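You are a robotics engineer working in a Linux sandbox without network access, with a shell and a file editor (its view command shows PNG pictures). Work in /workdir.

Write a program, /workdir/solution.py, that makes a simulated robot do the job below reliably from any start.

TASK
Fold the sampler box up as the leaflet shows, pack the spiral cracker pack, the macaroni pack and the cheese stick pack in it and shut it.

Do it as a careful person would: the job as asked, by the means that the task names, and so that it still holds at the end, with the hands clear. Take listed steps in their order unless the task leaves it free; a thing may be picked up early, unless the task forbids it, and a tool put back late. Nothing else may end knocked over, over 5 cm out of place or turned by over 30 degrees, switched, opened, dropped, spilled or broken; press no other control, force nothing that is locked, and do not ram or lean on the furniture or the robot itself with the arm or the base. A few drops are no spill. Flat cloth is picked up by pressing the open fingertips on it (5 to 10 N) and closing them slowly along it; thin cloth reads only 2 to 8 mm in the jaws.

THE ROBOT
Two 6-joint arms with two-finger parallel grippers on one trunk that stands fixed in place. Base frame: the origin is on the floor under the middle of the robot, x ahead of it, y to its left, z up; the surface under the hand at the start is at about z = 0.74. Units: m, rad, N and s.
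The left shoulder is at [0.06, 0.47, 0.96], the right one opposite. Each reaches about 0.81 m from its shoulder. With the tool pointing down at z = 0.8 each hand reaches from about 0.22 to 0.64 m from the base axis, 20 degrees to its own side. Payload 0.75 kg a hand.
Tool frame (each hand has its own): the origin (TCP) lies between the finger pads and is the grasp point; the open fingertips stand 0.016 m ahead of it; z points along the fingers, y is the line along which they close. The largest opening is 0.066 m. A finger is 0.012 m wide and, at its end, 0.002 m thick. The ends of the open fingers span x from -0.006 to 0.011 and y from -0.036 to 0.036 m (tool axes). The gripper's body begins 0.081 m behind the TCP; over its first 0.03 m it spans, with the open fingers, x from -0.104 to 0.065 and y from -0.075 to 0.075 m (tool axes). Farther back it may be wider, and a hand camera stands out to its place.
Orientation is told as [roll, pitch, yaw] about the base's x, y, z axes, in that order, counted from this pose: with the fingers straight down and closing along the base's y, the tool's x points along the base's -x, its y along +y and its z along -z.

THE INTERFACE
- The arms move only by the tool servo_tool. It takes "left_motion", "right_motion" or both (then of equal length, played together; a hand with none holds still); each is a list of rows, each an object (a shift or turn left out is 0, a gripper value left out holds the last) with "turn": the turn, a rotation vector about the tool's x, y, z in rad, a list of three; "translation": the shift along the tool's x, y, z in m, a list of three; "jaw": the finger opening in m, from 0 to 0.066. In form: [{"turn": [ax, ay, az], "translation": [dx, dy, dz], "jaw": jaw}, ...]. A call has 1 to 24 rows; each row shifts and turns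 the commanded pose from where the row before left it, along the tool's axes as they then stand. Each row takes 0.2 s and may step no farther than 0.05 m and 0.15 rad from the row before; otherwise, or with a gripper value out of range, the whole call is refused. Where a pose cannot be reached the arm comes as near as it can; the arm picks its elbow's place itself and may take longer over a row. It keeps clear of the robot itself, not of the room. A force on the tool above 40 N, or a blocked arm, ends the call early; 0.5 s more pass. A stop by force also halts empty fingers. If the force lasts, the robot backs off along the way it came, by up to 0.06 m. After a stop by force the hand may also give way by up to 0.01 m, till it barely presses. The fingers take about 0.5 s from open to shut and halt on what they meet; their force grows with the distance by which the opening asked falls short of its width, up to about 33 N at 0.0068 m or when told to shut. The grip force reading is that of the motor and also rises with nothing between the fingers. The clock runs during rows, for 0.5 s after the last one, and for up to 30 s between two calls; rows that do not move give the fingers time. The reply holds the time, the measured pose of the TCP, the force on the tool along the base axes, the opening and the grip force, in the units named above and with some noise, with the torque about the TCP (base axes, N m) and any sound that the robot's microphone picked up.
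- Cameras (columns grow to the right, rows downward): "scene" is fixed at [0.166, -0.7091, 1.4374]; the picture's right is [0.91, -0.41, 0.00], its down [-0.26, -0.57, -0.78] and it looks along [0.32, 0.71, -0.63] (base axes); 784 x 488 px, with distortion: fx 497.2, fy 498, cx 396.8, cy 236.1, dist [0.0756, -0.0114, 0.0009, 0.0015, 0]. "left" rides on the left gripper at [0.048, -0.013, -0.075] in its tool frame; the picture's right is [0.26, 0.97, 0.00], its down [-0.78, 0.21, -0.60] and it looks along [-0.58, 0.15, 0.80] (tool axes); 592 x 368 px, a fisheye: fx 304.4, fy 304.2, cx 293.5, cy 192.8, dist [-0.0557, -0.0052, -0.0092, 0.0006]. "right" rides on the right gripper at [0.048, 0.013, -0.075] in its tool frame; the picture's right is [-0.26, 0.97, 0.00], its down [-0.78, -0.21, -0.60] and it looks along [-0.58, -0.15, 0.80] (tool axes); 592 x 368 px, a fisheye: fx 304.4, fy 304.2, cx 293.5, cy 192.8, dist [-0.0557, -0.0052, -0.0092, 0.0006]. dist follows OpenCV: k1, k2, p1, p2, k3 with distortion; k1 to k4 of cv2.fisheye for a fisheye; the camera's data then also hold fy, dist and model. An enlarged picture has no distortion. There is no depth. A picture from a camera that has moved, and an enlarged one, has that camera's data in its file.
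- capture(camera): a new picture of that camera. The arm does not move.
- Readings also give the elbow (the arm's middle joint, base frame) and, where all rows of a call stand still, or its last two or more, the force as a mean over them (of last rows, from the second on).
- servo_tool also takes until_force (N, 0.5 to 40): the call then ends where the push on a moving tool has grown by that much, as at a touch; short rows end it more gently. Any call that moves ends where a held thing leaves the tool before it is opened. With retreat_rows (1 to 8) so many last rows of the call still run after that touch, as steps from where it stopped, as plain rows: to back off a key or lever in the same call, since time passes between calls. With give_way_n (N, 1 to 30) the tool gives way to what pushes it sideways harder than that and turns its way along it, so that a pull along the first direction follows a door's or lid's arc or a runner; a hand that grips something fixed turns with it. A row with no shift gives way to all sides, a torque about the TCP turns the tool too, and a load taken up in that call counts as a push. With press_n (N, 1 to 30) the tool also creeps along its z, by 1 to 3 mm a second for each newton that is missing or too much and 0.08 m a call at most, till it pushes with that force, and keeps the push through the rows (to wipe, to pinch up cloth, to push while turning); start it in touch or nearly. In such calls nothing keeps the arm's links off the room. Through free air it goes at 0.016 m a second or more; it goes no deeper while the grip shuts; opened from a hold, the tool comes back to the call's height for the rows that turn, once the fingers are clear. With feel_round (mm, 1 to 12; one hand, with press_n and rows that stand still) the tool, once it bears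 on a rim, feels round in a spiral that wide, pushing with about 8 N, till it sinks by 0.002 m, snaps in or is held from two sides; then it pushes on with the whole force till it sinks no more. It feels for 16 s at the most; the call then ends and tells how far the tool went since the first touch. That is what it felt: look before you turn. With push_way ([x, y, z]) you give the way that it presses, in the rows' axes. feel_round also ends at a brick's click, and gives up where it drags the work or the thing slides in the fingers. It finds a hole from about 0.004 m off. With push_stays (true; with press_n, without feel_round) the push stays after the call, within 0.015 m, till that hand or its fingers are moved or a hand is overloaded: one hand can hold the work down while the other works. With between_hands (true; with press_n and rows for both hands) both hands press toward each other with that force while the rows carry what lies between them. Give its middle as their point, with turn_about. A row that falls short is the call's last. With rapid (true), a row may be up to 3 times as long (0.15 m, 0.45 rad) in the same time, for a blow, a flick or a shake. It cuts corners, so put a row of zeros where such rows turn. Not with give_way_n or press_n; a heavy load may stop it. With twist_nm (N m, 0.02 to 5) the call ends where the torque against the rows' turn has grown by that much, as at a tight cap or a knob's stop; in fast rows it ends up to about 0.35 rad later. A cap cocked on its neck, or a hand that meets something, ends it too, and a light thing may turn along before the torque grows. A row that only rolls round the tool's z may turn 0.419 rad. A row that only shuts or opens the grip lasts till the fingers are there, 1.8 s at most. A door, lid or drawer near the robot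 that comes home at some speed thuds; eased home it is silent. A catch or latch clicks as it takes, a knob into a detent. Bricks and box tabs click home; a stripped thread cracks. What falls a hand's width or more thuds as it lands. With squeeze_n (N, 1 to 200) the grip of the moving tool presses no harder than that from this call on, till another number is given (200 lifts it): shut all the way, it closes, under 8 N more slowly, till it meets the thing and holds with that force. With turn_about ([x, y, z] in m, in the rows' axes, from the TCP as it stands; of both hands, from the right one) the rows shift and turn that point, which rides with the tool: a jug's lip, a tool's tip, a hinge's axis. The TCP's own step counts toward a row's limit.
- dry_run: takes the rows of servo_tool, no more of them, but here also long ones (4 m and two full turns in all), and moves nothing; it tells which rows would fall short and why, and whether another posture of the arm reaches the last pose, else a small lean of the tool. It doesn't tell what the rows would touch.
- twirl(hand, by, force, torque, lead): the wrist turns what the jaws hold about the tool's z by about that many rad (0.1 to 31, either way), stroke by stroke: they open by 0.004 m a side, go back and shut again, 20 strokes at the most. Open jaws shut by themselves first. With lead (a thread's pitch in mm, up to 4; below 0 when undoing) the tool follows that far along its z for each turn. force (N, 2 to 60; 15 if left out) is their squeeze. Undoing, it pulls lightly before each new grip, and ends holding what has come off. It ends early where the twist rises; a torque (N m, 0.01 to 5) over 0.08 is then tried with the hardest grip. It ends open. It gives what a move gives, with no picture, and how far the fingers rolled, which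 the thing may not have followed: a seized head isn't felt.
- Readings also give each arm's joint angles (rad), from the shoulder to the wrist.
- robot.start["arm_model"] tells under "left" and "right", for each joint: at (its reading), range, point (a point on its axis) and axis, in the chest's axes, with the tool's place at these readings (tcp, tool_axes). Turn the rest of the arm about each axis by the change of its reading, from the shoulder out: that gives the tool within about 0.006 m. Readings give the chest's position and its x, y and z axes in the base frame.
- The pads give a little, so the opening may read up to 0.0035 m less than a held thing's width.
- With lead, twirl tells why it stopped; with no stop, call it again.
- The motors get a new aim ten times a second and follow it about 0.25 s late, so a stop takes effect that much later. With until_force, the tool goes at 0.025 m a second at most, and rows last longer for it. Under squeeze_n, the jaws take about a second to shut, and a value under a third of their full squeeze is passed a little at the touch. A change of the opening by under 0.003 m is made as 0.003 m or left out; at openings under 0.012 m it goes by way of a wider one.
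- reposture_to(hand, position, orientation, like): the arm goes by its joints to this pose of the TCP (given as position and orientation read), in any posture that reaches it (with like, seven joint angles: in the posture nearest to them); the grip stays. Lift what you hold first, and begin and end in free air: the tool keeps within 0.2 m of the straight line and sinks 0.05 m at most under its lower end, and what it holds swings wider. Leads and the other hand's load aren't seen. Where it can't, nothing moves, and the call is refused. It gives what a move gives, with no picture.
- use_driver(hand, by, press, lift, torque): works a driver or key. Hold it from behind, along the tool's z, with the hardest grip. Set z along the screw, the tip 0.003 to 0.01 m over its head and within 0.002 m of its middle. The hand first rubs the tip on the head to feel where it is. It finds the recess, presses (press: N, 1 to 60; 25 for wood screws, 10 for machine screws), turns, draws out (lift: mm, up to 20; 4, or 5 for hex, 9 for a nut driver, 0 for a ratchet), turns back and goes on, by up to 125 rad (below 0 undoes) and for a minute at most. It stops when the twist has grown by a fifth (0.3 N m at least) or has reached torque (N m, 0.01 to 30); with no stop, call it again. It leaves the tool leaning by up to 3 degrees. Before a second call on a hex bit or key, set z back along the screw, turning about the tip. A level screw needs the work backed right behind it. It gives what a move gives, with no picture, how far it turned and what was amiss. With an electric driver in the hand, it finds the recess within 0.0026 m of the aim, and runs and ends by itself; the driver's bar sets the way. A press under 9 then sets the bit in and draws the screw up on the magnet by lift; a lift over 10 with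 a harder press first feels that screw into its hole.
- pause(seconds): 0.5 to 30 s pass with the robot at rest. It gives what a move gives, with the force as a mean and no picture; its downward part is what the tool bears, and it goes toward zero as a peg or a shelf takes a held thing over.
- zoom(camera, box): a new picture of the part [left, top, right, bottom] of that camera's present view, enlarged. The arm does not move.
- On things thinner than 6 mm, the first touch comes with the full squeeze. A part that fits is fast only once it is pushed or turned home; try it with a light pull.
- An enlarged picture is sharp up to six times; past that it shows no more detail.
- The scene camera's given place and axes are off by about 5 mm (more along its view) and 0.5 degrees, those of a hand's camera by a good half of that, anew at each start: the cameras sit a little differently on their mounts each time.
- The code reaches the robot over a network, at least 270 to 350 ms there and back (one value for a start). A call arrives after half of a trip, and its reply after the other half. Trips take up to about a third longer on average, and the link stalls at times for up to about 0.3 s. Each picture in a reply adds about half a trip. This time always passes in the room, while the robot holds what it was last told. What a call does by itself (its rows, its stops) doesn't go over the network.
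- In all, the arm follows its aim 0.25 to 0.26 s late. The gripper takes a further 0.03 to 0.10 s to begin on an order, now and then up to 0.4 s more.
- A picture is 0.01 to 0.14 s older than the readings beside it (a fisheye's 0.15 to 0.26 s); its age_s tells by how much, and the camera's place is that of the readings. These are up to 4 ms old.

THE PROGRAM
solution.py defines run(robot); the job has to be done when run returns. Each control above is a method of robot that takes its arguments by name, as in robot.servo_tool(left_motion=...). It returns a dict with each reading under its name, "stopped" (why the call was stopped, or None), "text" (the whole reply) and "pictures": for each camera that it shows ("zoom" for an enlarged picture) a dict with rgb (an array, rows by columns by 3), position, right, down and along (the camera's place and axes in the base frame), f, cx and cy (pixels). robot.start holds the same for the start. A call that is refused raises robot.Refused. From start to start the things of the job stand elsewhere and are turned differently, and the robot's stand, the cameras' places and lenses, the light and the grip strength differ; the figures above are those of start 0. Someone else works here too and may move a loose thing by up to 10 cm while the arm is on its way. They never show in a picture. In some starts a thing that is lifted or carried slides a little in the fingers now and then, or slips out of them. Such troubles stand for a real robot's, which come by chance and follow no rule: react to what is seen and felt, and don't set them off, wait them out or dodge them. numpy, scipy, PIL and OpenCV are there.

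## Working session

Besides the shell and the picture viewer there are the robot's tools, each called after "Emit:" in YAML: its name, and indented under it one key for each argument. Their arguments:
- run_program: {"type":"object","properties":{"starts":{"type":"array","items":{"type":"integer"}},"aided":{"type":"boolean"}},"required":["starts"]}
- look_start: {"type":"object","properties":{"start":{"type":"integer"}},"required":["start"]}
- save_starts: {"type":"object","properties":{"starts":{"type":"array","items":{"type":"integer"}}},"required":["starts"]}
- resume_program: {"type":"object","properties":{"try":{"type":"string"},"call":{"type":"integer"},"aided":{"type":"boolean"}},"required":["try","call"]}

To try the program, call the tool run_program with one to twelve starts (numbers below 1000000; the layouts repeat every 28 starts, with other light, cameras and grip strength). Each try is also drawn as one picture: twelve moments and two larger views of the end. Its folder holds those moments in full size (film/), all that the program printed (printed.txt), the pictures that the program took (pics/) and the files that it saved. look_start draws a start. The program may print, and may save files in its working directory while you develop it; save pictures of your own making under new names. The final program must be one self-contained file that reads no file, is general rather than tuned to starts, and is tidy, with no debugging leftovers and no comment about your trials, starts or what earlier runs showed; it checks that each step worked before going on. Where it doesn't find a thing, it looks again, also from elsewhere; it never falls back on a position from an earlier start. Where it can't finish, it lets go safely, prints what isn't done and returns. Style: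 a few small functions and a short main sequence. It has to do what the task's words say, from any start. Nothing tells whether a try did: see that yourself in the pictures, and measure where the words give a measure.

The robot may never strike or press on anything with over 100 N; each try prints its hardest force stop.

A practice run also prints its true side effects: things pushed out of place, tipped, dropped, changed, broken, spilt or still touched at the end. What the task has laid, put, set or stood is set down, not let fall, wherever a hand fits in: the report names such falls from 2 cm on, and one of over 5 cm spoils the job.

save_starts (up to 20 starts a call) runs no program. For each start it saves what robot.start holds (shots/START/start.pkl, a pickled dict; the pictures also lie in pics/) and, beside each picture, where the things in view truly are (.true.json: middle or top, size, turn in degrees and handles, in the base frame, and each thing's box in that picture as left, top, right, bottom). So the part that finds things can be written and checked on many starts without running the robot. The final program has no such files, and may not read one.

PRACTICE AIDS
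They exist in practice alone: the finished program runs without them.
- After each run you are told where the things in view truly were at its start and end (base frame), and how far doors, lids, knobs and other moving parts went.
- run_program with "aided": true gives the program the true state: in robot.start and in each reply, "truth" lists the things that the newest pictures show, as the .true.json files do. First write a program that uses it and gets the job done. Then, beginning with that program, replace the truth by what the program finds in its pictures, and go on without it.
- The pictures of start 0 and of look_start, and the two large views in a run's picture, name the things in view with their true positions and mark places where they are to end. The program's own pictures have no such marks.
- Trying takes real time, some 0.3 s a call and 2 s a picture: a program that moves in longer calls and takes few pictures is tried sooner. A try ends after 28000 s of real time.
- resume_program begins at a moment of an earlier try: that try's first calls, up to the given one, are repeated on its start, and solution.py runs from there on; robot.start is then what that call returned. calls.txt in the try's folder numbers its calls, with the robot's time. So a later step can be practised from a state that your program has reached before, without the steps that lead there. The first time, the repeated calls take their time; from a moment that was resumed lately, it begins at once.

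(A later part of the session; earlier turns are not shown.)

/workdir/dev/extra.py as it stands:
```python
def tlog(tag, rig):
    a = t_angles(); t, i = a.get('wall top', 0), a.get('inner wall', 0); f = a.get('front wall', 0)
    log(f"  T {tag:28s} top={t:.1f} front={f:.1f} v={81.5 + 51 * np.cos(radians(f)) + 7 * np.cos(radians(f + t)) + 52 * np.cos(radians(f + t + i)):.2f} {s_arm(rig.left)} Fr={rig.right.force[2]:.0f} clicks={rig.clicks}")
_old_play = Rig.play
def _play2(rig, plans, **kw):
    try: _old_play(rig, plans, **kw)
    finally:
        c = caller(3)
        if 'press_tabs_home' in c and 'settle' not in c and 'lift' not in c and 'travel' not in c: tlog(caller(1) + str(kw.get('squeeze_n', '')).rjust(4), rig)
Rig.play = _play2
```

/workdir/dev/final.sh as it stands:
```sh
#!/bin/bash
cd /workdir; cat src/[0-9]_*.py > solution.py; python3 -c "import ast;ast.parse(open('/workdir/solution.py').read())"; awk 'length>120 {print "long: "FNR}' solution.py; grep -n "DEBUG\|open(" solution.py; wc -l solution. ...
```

```bash
cd /workdir; head -30 runs/116_start249/stops.txt | cut -c1-300; head -26 runs/116_start267/stops.txt | cut -c1-300; grep -n "^ *2\(0[5-9]\|1[0-3]\) " runs/116_start267/moves.txt | cut -c1-260; tail -n +1 runs/116_start249/moves.txt | grep -n -i "stop" | cut -c1-300
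```

```text
98 time_s: 207.8
left_position: [0.4942, 0.1216, 0.7601]
left_orientation: [0.028, 0.225, 1.001]
left_ft_force: [-8.1, 5.0, 2.6]
left_wrist_torque: [0.02, -0.01, 0.08]
left_gripper_width: 0.0
left_grasp_force: 24.2
left_joint angles: [0.595, 0.995, 0.0, 0.983, 0.244, 1.197, 1.501]
left_elbow: [0.295, 0.311, 1.0743]
right_position: [0.2908, -0.1874, 0.7602]
right_orientation: [-0.051, 0.258, -1.435]
right_ft_force: [1.4, 0.0, -0.4]
right_wrist_torque: [0.03, -0.05, -0.02]
right_gripper_width: 0.0
right_grasp_force: 0.0
right_joint angles: [0.756, 0.435, 0.0, 2.145, 0.511, 0.506, 1.742]
right_elbow: [0.1909, -0.3458, 1.2068]
left joints allow a turn about the tool's z of: [4.538, -1.571]
right joints allow a turn about the tool's z of: [1.222, -4.712]
chest position: [0.0, 0.0, 0.9601]
chest axes: [[1.0, 0.0, 0.0], [0.0, 1.0, 0.0], [0.0, 0.0, 1.0]]
stops so far: 1, the hardest at 40 N
stopped in row 5 (right hand): the force on the tool passed its limit at 40 N (the readings are from after the stop); the commanded pose is now the measured one {'left_motion': [{'translation': [0.005810926649820691, -0.011162718752423778, -0.023548119900670406], 'turn': [0.0513639202359888, 0.00430
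344 time_s: 779.5
left_position: [0.4265, 0.1153, 0.7879]
left_orientation: [-0.209, -0.002, -0.011]
left_ft_force: [1.3, -0.8, 1.0]
left_wrist_torque: [-0.04, -0.04, 0.04]
left_gripper_width: 0.0252
left_grasp_force: 1.6
211 time_s: 490.6
left_position: [0.3063, 0.0797, 0.8293]
left_orientation: [0.496, 0.103, 1.7]
left_ft_force: [0.2, -1.2, 1.6]
left_wrist_torque: [-0.01, 0.07, 0.06]
left_gripper_width: 0.066
left_grasp_force: 0.1
left_joint angles: [0.817, 0.681, 0.0, 1.421, 0.473, 1.3, 2.302]
left_elbow: [0.2211, 0.299, 1.1559]
right_position: [0.4127, -0.0231, 0.758]
right_orientation: [-0.009, 0.337, -1.552]
right_ft_force: [0.4, -0.5, 3.5]
right_wrist_torque: [-0.02, -0.15, -0.05]
right_gripper_width: 0.0377
right_grasp_force: 0.0
right_joint angles: [0.82, 0.871, 0.0, 1.267, 0.339, 0.791, 2.155]
right_elbow: [0.2432, -0.2741, 1.1082]
left joints allow a turn about the tool's z of: [5.236, -0.698]
chest position: [-0.0002, -0.0001, 0.9599]
chest axes: [[1.0, 0.0, 0.0001], [0.0, 1.0, 0.0], [-0.0001, 0.0, 1.0]]
stops so far: 1, the hardest at 40 N
stopped in row 4 (right hand): the force on the tool passed its limit at 40 N (the readings are from after the stop); the commanded pose is now the measured one {'left_motion': [{'translation': [-0.0025261398355848202, -0.006369898853934686, 0.018465491340875717], 'turn': [-0.004777866013873257, -0.
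362 time_s: 857.7
left_position: [0.4389, 0.1118, 0.7927]
left_orientation: [-0.286, 0.066, 0.108]
left_ft_force: [2.3, -1.8, -0.5]
179:205 settle:396<pinch l[-112 44 9] e[-0 -1 0] F[2 -4 -4] w65.6 g0 | F=95 Ff=-44 Fb=-44 (413,35,-0.7) 
180:206 bear:1026<pinch l[-111 45 1] e[0 0 -1] F[-1 1 29] w65.6 g0 | F=95 Ff=-44 Fb=-44 (413,35,-0.7) 
181:207 pinch:1166<break_in l[-108 45 2] e[-0 0 -0] F[-5 6 28] w57.8 g13 | F=95 Ff=-44 Fb=-44 (413,35,-0.6) 
182:208 pinch:1167<break_in l[-109 45 14] e[-5 -0 -1] F[-8 8 28] w49.0 g9 | F=95 N=28 Ff=-44 Fb=-44 (413,35,-0.6) 
183:209 pinch:1170<break_in l[-116 45 25] e[-3 -0 -11] F[3 -4 -13] w66.0 g0 | F=95 N=9 Ff=-44 Fb=-44 Nb=3 back=4 (413,34,-0.6) 
186:211 lift:1014<look l[-114 43 67] e[0 0 0] F[0 -1 2] w66.0 g0 | F=95 N=9 Fb=-44 (413,36,-0.4) 
188:212 withdraw:1703<<module> l[-114 43 67] e[0 -0 -1] F[0 0 2] w66.0 g0 | F=95 N=9 Fb=-44 (413,36,-0.4) 
189:213 withdraw:1704<<module> l[-100 51 94] e[-3 4 -10] F[-0 0 -2] w66.0 g0 | F=95 N=9 Fb=-44 (413,36,-0.4) 
76:  STOP 98 drag:1096<bring_box stopped in row 5 (right hand): the force on the tool passed its limit at 40 N (the readings are from after the stop); the commanded pose is now the me
317:  STOP 344 roll_inner_wall:1540<lock_front stopped in row 4 (left hand): the held thing left the tool; the commanded pose is now the measured one
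335:358 press_tabs_home:1508<roll_inner_wall l[45 76 18] e[-2 2 -12] F[4 -5 8] w9.2 g6 | F=92 N=91 Ff=90 Nf=90 Fb=92 Nb=93 front=90 top=84 inner=96 (389,34,1.0) : click, click stops so far: 1
341:  STOP 361 press_tabs_home:1509<roll_inner_wall stopped in row 15 (left hand): the held thing left the tool; the commanded pose is now the measured one
```

```bash
cd /workdir; cat src/5_steps.py
```

```text
# ---------------------------------------------------------------------------------------------- the packs

def choose_grip(arm, source, goals, sideways):
    """The most upright grip on a pack that is in easy reach where it lies and at a goal, and that goal."""
    leans = grid(sideways, (0, 10, -10, 20, -20, 30, -30)).reshape(-1, 2)
    for u, v in sorted(leans, key=lambda angles: 3 * abs(angles[0]) + abs(angles[1])):
        for y in (U, -U):
            grip = rigid(Z * (12 + 0.2 * abs(u)) / 1000, axes(lean(u, v), y))
            fits = lambda T: all(arm.at_ease(moved(T @ grip, z), 0.02) is not None for z in (0, 70))
            if fits(source):
                for goal in (goal @ rigid(np.zeros(3), spin(turn)) for goal in goals for turn in (0, 180)):
                    if fits(goal):
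                        return grip, goal
    return None


def still_there(arm, name, slack):
    """Look at a pack anew and tell whether it lies about where it was last seen."""
    rig, last = arm.rig, arm.rig.packs[name]
    seen = fit_pack(rig, View(rig, arm), name)
    if seen is None:
        find_pack(rig, name)
        return False
    rig.packs[name] = seen @ rigid(np.zeros(3), spin(180 * (seen[:3, 0] @ last[:3, 0] < 0)))
    return norm(gap(rig.packs[name], last) * np.repeat((1, 0.1), 3)) < slack


def pick_up(rig, name, goals, sideways):
    """Grip a pack.  Returns the arm and its poses at the pack and at one of the goals, or None if out of reach."""
    for _ in range(6):
        arm = rig.left if rig.packs[name][1, 3] > 0 else rig.right
        lift(arm)
        park(arm.other)
        choice = choose_grip(arm, rig.packs[name], goals, sideways)
        if choice is None:
            return None
        grip, goal = choice
        at_pack = lambda: rig.packs[name] @ grip
        arm.travel(moved(at_pack(), 70), 50 if norm(gap(at_pack(), rig.box)[:2]) < 0.085 else 66)
        if still_there(arm, name, 0.025):
            arm.go([moved(at_pack(), 28)])
            arm.settle()
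            if still_there(arm, name, 0.009):
                arm.go([at_pack()])
                close_on(arm, [(at_pack(), 0)] * 6, 15, name, (20, 42))
                return arm, at_pack(), goal @ grip
    raise Trouble(f'the {name} keeps moving')


def set_down(arm, T):
    """Lower the held pack to T and open the fingers a little."""
    arm.go([moved(T, 15), T, T])
    arm.go([(T, arm.width + 5)] * 3)
    arm.load = None


def carry(arm, name, source, goal, into_box=False):
    """Take the held pack from source to goal and set it down; if that fails, put it back.  Returns where it went."""
    rig, box, pack = arm.rig, arm.rig.box, arm.rig.packs.pop(name)
    arm.load = apply(inv(source) @ pack, PACK_POINTS)
    try:
        arm.go([moved(source, 75)])
        require(arm.width > 20, f'the {name} slipped out of the fingers')
        arm.travel(moved(goal, 80))
        if into_box:
            locate(arm)
            goal = rig.box @ inv(box) @ goal
        arm.go([moved(goal, 55)])
        arm.settle()
        require(arm.width > 20, f'the {name} slipped out of the fingers')
        set_down(arm, moved(goal, 1))
        pack = goal @ inv(source) @ pack
    except Trouble:
        if arm.width > 20:
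            lift(arm)
            arm.travel(moved(source, 75))
            set_down(arm, moved(source, 1))
        else:
            rig.dropped.add(name)
        raise
    finally:
        rig.packs[name], arm.load = pack, None
    return goal


def work_area(rig, goal):
    """Points of the table that the box sweeps on its way to goal, and that the hands need around it there."""
    places = [*np.linspace(rig.place, goal, 8), *(goal + grid((-0.03, 0.03), (-0.02, 0.02), [0]).reshape(-1, 3))]
    return np.vstack([box_points(place, rig.angles) for place in places])[:, :2]


def slide_pack(rig, name):
    """Slide a pack that no grip reaches toward the middle of its hand's reach, under the shut fingertips."""
    top = apply(rig.packs[name], 0.027 * Z)
    arm = rig.left if top[1] > 0 else rig.right
    way = 70 * unit(vec(0.45, 0.45 * arm.side, top[2]) - top)
    for v, u, roll in grid((0, 20, -20, 35, -35), (0, -20, 20, -35, -48), (90, 0, 180, 270)).reshape(-1, 3):
        T = rigid(top - way / 10000, axes(lean(u, v), spin(roll) @ U))
        if all(arm.at_ease(S, 0.012, 46) is not None for S in (T, moved(T, 60), moved(T, 0, way))):
            arm.travel(moved(T, 60), 46)
            if still_there(arm, name, 0.009):
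                arm.go([(moved(T, z), 0) for z in (60, 50, 30, 10)])
                arm.settle(2)
                arm.go([T, (T, 0, 7), (moved(T, 0, way), 0, 7 * (0.5 * unit(way) - Z))], 10)
                arm.go([arm.tip(), moved(arm.tip(), 60)])
            return
    raise Trouble(f'the {name} is out of reach')


def set_aside(rig, name, area):
    """Move a pack to the nearest free spot that is in easy reach."""
    here = rig.packs[name]
    side = np.sign(here[1, 3])
    spots = grid(rig.edge + np.arange(0.075, 0.37, 0.015), side * np.arange(0.2, 0.62, 0.015), [TABLE]).reshape(-1, 3)
    others = [apply(T, PACK_POINTS)[:, :2] for pack, T in rig.packs.items() if pack != name]
    free = ((cdist(spots[:, :2], area).min(1) > 0.09) & (cdist(spots[:, :2], np.vstack(others)).min(1) > 0.09) &
            (rig.ends[0] + 0.075 < spots[:, 1]) & (spots[:, 1] < rig.ends[1] - 0.075) & (rig.room(spots) > 0.11) &
            (norm(spots[:, :2] - (0.06, 0.47 * side), axis=1) < 0.53) & (spots[:, 0] > 0.3))
    spots = sorted(spots[free], key=lambda spot: norm(spot - here[:3, 3]))[:12:2]
    held = pick_up(rig, name, [rigid(spot, here[:3, :3]) for spot in spots], (0, 8, -8, 16, -16))
    if held:
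        arm, source, goal = held
        carry(arm, name, source, goal)
        arm.go([(moved(goal, 3), 60), moved(goal, 85)])
    else:
        slide_pack(rig, name)
    find_pack(rig, name)


def clear_way(rig, goal):
    """Move the packs that lie in the box's way to goal."""
    area = work_area(rig, goal)
    for _ in range(7):
        gaps = {name: cdist(apply(T, PACK_POINTS)[:, :2], area).min() for name, T in rig.packs.items()}
        in_the_way = [name for name in sorted(gaps, key=gaps.get) if gaps[name] < 0.022 and name not in rig.packed]
        if not in_the_way:
            return
        set_aside(rig, in_the_way[0], area)
    raise Trouble('the packs stay in the way')


def push_outward(arm, T, out):
    """Tip the open hand inward and slide the pack that it stands over toward the side wall."""
    box = arm.rig.box
    upright = axes(lean(0, 18 * arm.side), U * np.sign(T[:3, 1] @ box[:3, 0]))

    def pose(u, z, tilt, jaw):
        R = rotation(np.cross(upright[:, 2], out) * radians(tilt))
        return box @ rigid((out * u + vec(0, PACK_V, z) + R @ out * jaw / 2) / 1000, R @ upright), jaw

    arm.go([pose(14, 20, 12, 44), pose(14, 21, 25, 46), pose(30, 21, 25, 46), pose(30, 21, 25, 46),
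            pose(24, 30, 25, 46), pose(20, 85, 15, 46)], 12)


def is_packed(rig, name, slot):
    """Whether a pack lies in the box and leaves room for the next."""
    u, v, _ = apply(inv(rig.box) @ rig.packs[name], PACK_POINTS).T * 1000
    return np.abs(u).max() < 84 and -80 < v.min() and v.max() < 66 and (slot == 0 or min(slot * u) > 12)


def put_in(rig, name, slot):
    """Put a pack in the box: at its far side (slot 1), its near side (-1) or between them (0)."""
    bring_box(rig, inset=0.05, slack=2 if rig.packed else 1.3)
    find_pack(rig, name)
    if not is_packed(rig, name, slot):
        goals = [rig.box @ rigid(vec(36 * slot, PACK_V, 3 if slot else 7) / 1000)]
        for _ in range(4):
            held = pick_up(rig, name, goals, [0])
            if held:
                break
            set_aside(rig, name, work_area(rig, rig.place))
        require(held, f'the {name} is out of reach')
        arm, source, goal = held
        on_edge = arm.width < 32  # it needs no push, and a push would topple it
        T = carry(arm, name, source, moved(goal, 0, 8 * slot * on_edge * rig.box[:3, 0]), into_box=True)
        if slot and not on_edge:
            push_outward(arm, T, slot * U)
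        else:
            arm.go([moved(T, 25), moved(T, 80)], 12)
        inspect(arm)
        find_pack(rig, name)
    require(is_packed(rig, name, slot), f'the {name} does not lie in the box')
    rig.packed.add(name)


# ---------------------------------------------------------------------------------------------- the box

def find_packs(rig):
    for name in LABELS:
        if name not in rig.packs:
            find_pack(rig, name)


def fold_side(rig, end):
    name, out = f'{end} side', OUTWARD[end]
    make_room(rig, end, 0)
    hold(rig.right, -50, 20, 38)
    crease = Crease(rig.left, name, (86.5 * out, 45), out * U, 51.5, -U, 8.5)
    crease.stand_up()
    ears = {f'{end} front ear': -42, f'{end} back ear': -42}
    rig.expect({name: 94, **ears})
    rig.left.go([crease.pushing(t, 4) for t in np.linspace(105, 156, 6)])
    for force in (13, 16, 19, 22):
        rig.left.go([crease.pushing(156, force)] * 5)
        if crease.felt_angle() > 154:
            break
    rig.pause(6)
    crease.ease_back(156)
    check(rig.left, name, 94, (-10 * out, 50, 230), (50 * out, 10, 0))
    rig.expect(ears, 1)


def fold_ear(rig, end, wall):
    """Take an ear in the jaws and turn it about its crease."""
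    name, out, way = f'{end} {wall} ear', OUTWARD[end], 1 if wall == 'front' else -1
    arm = rig.left if wall == 'front' else rig.right
    bring_box(rig, *((0.372, 0.393) if end == 'far' else (0.378, 0.41)), toward=0.5 * way)
    hold(arm.other, -150 * way, 15)

    def at(angle, z=0):
        point = panel_point(name, {f'{end} side': 91, name: angle}, 118 * out, 120 * way, 1.5)
        return rig.pose(point + z * Z, lean(-6 * (end == 'far'), 7 * way), spin(angle * out * way) @ U * out * way)

    start = np.clip(rig.angles[name], -12, 90)
    arm.travel(at(start, 50), 62 if start < 45 else 30)
    locate(arm)
    arm.go([at(start)])
    rig.expect({name: 93})
    rig.expect({f'{end} side': 92.5}, 1)
    close_on(arm, [(at(start), 0)] * 4, 20, name)
    arm.go([at(angle) for angle in np.linspace(start, 159, int(160 - start) // 6 + 1)])
    rig.pause(6)
    require(arm.width > 1, f'the {name} slipped out of the fingers')
    arm.go([at(angle) for angle in np.linspace(159, 96, 11)] + [(at(96), 20)] * 3 + [at(96, 45)])
    check(arm, name, 93, (-80 * out, 20 * way, 190), (50 * out, 60 * way, 20))


def inner_point(front, bend, inset, z):
    """A point of the inner wall, with the front wall at one angle and the two creases above it bent by another."""
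    top = max(bend / 7, bend - 120)
    return panel_point('inner wall', {'front wall': front, 'wall top': top, 'inner wall': bend - top},
                       0, 188.4 - inset, z)


def raise_front(rig):
    """Stand the inner wall up and raise the front wall by it."""
    arm = rig.left
    bring_box(rig, inset=0.065, toward=0.4)
    hold(rig.right, -112, 25)
    crease = Crease(arm, 'inner wall', (0, 132.5), V, 55.9, V)
    crease.stand_up((32, 37), 4.5)
    crease.take_as_handle(lambda jaw: rig.pose(inner_point(0, 90, 16, 0), -Z, V, jaw), 20)
    at = lambda front, bend: rig.pose(inner_point(front, bend, 16, 1.5), lean(0, 90 - front - bend), V)
    rig.expect({'front wall': 50, 'inner wall': 30})
    arm.go([at(front, 90 - 0.75 * front) for front in np.linspace(0, 92, 13)])
    rig.pause(6)
    arm.go([at(front, 48.6 - 0.3 * front) for front in np.linspace(92, 54, 5)] + [(at(54, 32), 20)] * 3 +
           [moved(at(54, 32), 35)])
    check(arm, 'front wall', 52, (-150, 130, 170), (0, 80, 20))


def grip_lightly(arm):
    """Ease the grip on the double wall, taking it anew where the jaws do not give."""
    grip = arm.tip()
    for _ in range(4):
        arm.go([(grip, 0)] * 5, squeeze_n=5)
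        if arm.grip < 10:
            return grip
        arm.go([(grip, 20)] * 4 + [(grip, 0)] * 6, squeeze_n=200)
    raise Trouble('the grip on the double wall does not ease')


def press_tabs_home(rig):
    """Press on the double wall's crest while the left hand leads its tabs to their slots, then with both hands.

    The left hand slides off the wall slowly: let go at once, the tabs would jump out of the slots' mouths.
    """
    left, right = rig.arms
    rig.expect({'front wall': 90.5, 'wall top': 60, 'inner wall': 119}, 1.5)
    crests = {left: ((48, 74, 57), lean(6, 6)), right: ((-55, 74, 57), lean(-22, -25))}
    on_crest = lambda arm: rig.pose(*crests[arm], spin(315) @ V)
    lift(right)
    right.travel(moved(on_crest(right), 70), 0)
    locate(right)
    grip, clicks = grip_lightly(left), rig.clicks
    press(right, on_crest(right), 31)
    for squeeze, pull in ((5, 10), (3, 8), (1, 0)):
        left.go([(grip, 0, pull)] * 5, squeeze_n=squeeze)
    left.go([moved(grip, 50, 12 * U)], 3)
    left.go([moved(on_crest(left), 20)], squeeze_n=200)
    press(left, on_crest(left), 25)
    rig.play({arm: arm.plan([arm.tip(), on_crest(arm) @ rigid(-0.08 * Z)]) for arm in rig.arms})
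    require(rig.clicks > clicks, 'the tabs do not click home')


def roll_inner_wall(rig):
    """Roll the inner wall over the ears, squeeze the double wall and lock it with its tabs."""
    arm = rig.left
    bring_box(rig, inset=0.065, toward=0.4, slack=1.3)
    hold(rig.right, -112, 25)

    def inside(front, bend, slant, outside=None, inset=18, off=0):
        point = inner_point(front, bend, inset, -1.5 - off) + 45 * U
        jaw = (outside - point[1]) / np.cos(radians(slant)) if outside else 56
        return rig.pose(point, lean(0, slant), V, -jaw), jaw

    def outside(front, off=0):
        return rig.pose(panel_point('front wall', {'front wall': front}, 45, 124, -off), lean(0, 45), V, 66), 66

    if rig.angles['wall top'] + rig.angles['inner wall'] < 65:
        way = [inside(52, 32, 25, off=14), inside(52, 32, 25), inside(70, 48, 25), inside(85, 70, 25),
               inside(90, 90, 25, 98), inside(90, 105, 25, 90)]
    else:
        way = [outside(45, 20), outside(55), outside(75), outside(91)]
    arm.travel(moved(way[0][0], 50), way[0][1])
    locate(arm)
    try:
        arm.go(way + [inside(90, 120, 22, 85)], 12)
        wall = rig.pose((43, 83.5, 20), lean(7, 0), V, 10)
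        arm.go([inside(90, 135, 18, 84, 16), inside(90, 150, 12, 84, 14), inside(90, 165, 5, 84, 14), (wall, 12)] +
               [(wall, 0)] * 3, 5, squeeze_n=200)
        for _ in range(4):
            arm.go([(arm.tip(), 0, 3)] * 6)
            if arm.width < 10.5:
                break
        require(7 < arm.width < 14, 'the fingers do not hold the double wall')
        press_tabs_home(rig)
    except Trouble:
        rig.expect({'front wall': 50, 'inner wall': 70})
        rig.expect({'wall top': 38}, 5)
        arm.go([(arm.tip(), jaw) for jaw in (20, 35, 50, 66, 66)] + [moved(arm.tip(), 70, 15 * V)])
        raise
    park(rig.right)
    rig.expect({'wall top': 90, 'inner wall': 90}, 1.5)
    rig.expect({'front wall': 89.5})


def lock_front(rig):
    """Lock the double front wall.  It stays upright only when its tabs are home."""
    if rig.angles['front wall'] < 80:
        roll_inner_wall(rig)
    check(rig.left, 'front wall', 90, (0, 20, 230), (0, 30, 0), 12)
    rig.expect(dict.fromkeys(('front wall', 'wall top', 'inner wall', 'far front ear', 'near front ear'), 90), 0)
    rig.expect(dict.fromkeys(('far side', 'near side'), 91.5), 0)


def fold_back_and_flap(rig):
    """Raise the back wall by the flap, then lay the lid back, which folds the flap in."""
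    arm = rig.right
    bring_box(rig, toward=-0.5)
    hold(rig.left, -10, 20, 66)
    crease = Crease(arm, 'flap', (0, -285.6), -V, 42.9, V)
    crease.stand_up()
    point = lambda back, flap, z: panel_point('flap', {'back wall': back, 'flap': flap}, 0, -312.5, z)
    crease.take_as_handle(lambda jaw: rig.pose(point(0, 90, 0), -Z, V, -jaw), 15)

    def at(back, flap):
        along, up = polar(back) * back / 30
        return rig.pose(point(back, flap, 1.5) + (0, -along, up), lean(0, back + flap - 90), V)

    rig.expect({'back wall': 4, 'flap': 56})
    arm.go([at(back, 90 - back) for back in np.linspace(0, 90, 18)])
    require(arm.width > 1, 'the flap slipped out of the fingers')
    arm.go([at(back, 100 - back / 0.9) for back in np.linspace(90, 0, 18)])
    rig.pause(6)
    arm.go([at(0, flap) for flap in (90, 80, 70)] + [(at(0, 70), 30)] * 3 + [moved(at(0, 70), 60, -15 * V)])
    check(arm, 'flap', 56, (-60, -290, 220), (0, -220, 0))


def fold_wing(rig, end):
    name, out = f'{end} wing', OUTWARD[end]
    make_room(rig, end, 0.8)
    hold(rig.left, -126, 25)
    crease = Crease(rig.right, name, (82 * out, -232), out * U, 43.3, U, 5.7)
    crease.stand_up((24, 27))
    rig.expect({name: 96})
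    rig.expect({'back wall': 1}, 3)
    rig.right.go([crease.pushing(t, np.interp(t, (105, 175), (3, 9))) for t in (*np.linspace(105, 175, 7), 175)])
    rig.pause(1.1)
    crease.ease_back(170)
    check(rig.right, name, 96, (-10 * out, -240, 230), (40 * out, -190, 0))


def steady_box(rig):
    """Press on the front wall, so that the box does not tip while its lid comes up."""
    hold(rig.left, 77, 35, z=55, force=16)


def raise_lid(rig):
    """Swing the lid up by its near wing, so that it stays high enough for a finger to get behind it."""
    arm = rig.right
    bring_box(rig, slack=2.5)
    steady_box(rig)

    def at(back, z=0):
        wing = folded('near wing', {'back wall': back, 'near wing': np.interp(back, (0, 30), (95, 101))})
        normal, fingers = wing[:3, 2], lean(0, 0.56 * back - 25)
        return rig.pose(apply(wing, vec(-112, -205, 1.5)) + z * Z, unit(fingers - normal * (fingers @ normal)), normal)

    start = np.clip(rig.angles['back wall'] - 2, 2, 20)
    arm.travel(at(start, 50), 36)
    locate(arm)
    arm.go([at(start)])
    rig.expect({'back wall': 20})
    close_on(arm, [(at(start), 0)] * 4, 8, 'near wing')
    arm.go([at(back) for back in np.linspace(start, 72, 13)])
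    arm.settle(2)
    rig.pause(5)
    arm.go([at(back) for back in np.linspace(72, 36, 6)] + [(at(36), 24)] * 3 + [moved(at(36), 50, 30 * V)])
    arm.go([moved(arm.tip(), 40)])
    inspect(arm, (-130, -220, 300), (0, -130, 40))
    require(rig.angles['back wall'] > 8, 'the lid falls flat again')


def behind_lid(rig, back, lid, off=0):
    """The pose of the shut fingers on the outside of the lid, near its free edge."""
    reach, slant = (np.interp(back + lid, (6, 30), ends) for ends in ((267, 252), (45, 55)))
    point = panel_point('lid', {'back wall': back, 'lid': lid}, 0, -reach, -3 - off)
    return rig.pose(point, lean(0, 0.17 * lid - slant), U)


def at_flap(rig, v, z, slant):
    return rig.pose((0, v, z), lean(0, slant), -U)


def lower_lid(rig):
    """Push the lid over from behind till its wings are in the box and its flap hangs before the other hand."""
    left, right = rig.arms
    steady_box(rig)
    back, lid = max(6, rig.angles['back wall'] - 14), np.clip(rig.angles['lid'] - 5, 0, 45)
    start = behind_lid(rig, back, lid)
    clear = moved(start, 15, -60 * V)
    right.travel(moved(clear, 90), 0)
    rig.expect({'back wall': 89, 'lid': 92, 'flap': 88})
    right.go([clear, moved(start, 0, -35 * V), start])
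    right.go([behind_lid(rig, angle, lid) for angle in np.linspace(back, 90, 12)] +
             [behind_lid(rig, 90, angle) for angle in np.linspace(lid, 50, 8)])
    left.holds = None
    left.go([left.tip(), at_flap(rig, 80, 62, 35), (at_flap(rig, 108, 64, 18), 66)])
    right.go([behind_lid(rig, 90, angle) for angle in np.linspace(50, 72, 5)])
    require(gap(right.tip(), behind_lid(rig, 90, 72))[2] < 0.025, 'the wings do not go into the box')


def tuck_flap(rig):
    """Sweep the flap in behind the front wall, and work the jaws so that its edge slides down off the fingers."""
    left, right = rig.arms
    left.settle()
    right.settle()
    stages = [(108, 64, 18, 72, 66), (83, 65, 18, 66, 66), (64, 65, 18, 66, 66), (64, 56, 20, 70, 10),
              (65, 49, 25, 74, 66), (65, 49, 30, 78, 10), (73, 57, 34, 82, 66)]  # v, z, slant, lid angle, jaw
    for start, end in zip(stages, stages[1:]):
        way = np.linspace(start, end, 5)[1:]
        rig.play({left: left.plan([(at_flap(rig, *row[:3]), row[4], -2.5 * rig.box[:3, 1]) for row in way]),
                  right: right.plan([behind_lid(rig, 90, row[3]) for row in way])}, squeeze_n=200)
        pushed_out, held_up = (gap(arm.tip(), arm.tip(arm.aim))[axis] for arm, axis in ((left, 1), (right, 2)))
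        require(pushed_out < 0.009 and held_up < 0.013, 'the flap does not go in')
    left.go([at_flap(rig, 82, 65, 34), at_flap(rig, 115, 100, 34)])


def shut_lid(rig):
    arm, slope = rig.right, lambda: 180 - rig.angles['back wall'] - rig.angles['lid']
    if slope() > 12:
        lower_lid(rig)
        tuck_flap(rig)
    else:
        arm.travel(behind_lid(rig, 90, 70), 0)
    down = behind_lid(rig, 90, 90, -0.5)
    arm.go([behind_lid(rig, 90, 85), down, down])
    require(gap(arm.tip(), down)[2] < 0.012, 'the lid does not go down')
    arm.settle()
    rig.pause(6)
    park(arm)
    rig.expect({'back wall': 89, 'lid': 92})
    inspect(rig.left, (-130, 30, 190), (0, 10, 30))
    require(slope() < 4, f'the lid stands open by {slope():.0f} degrees')


def withdraw(rig):
    """Let go of whatever the hands hold and take them clear."""
    for arm in sorted(rig.arms, key=lambda arm: arm.holds is not None):
        here = arm.tip()
        if here[2, 3] < 0.96:
            arm.go([here] + [(here, min(66, arm.width + 20) if arm.holds is None else None)] * 4)
            arm.go([here @ rigid(-0.04 * Z)])
        park(arm)


def persist(rig, step, *arguments):
    """Try a step till it has worked, letting go and looking afresh after each failure."""
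    for attempt in range(6):
        try:
            if attempt:
                withdraw(rig)
            if attempt and step is not survey:
                inspect(rig.left)
            return step(rig, *arguments)
        except Trouble:
            if attempt == 5:
                raise


STEPS = [
    ('find the blank', survey),
    ('find the packs', find_packs),
    *[(f'fold the {end} side up', fold_side, end) for end in OUTWARD],
    *[(f'fold the {end} {wall} ear in', fold_ear, end, wall) for wall in ('front', 'back') for end in OUTWARD],
    ('raise the front wall', raise_front),
    ('roll the inner wall over', lock_front),
    ('fold the back wall and the flap', fold_back_and_flap),
    *[(f'fold the {end} wing in', fold_wing, end) for end in OUTWARD],
    *[(f'put the {name} in', put_in, name, slot) for name, slot in zip(LABELS, (1, -1, 0))],
    ('raise the lid', raise_lid),
    ('shut the lid', shut_lid),
]


def run(robot):
    rig, to_do = Rig(robot), list(STEPS)
    try:
        while to_do:
            persist(rig, *to_do[0][1:])
            del to_do[0]
        print('The box is folded, packed and shut.')
    except (Trouble, robot.Refused) as trouble:
        print(f'Stopped: {trouble}. Not done:', '; '.join(what for what, *_ in to_do))
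    with suppress(Trouble, robot.Refused):
        withdraw(rig)
```

```bash
cd /workdir; mv dev/extra.py dev/extra_tabs.py.txt; dev/final.sh; cp solution.py dev/solution_117.py; cp -r src dev/src_117
```

```text
1744 solution.py
01e25605e45fdb397cc63b007a821176  solution.py
```

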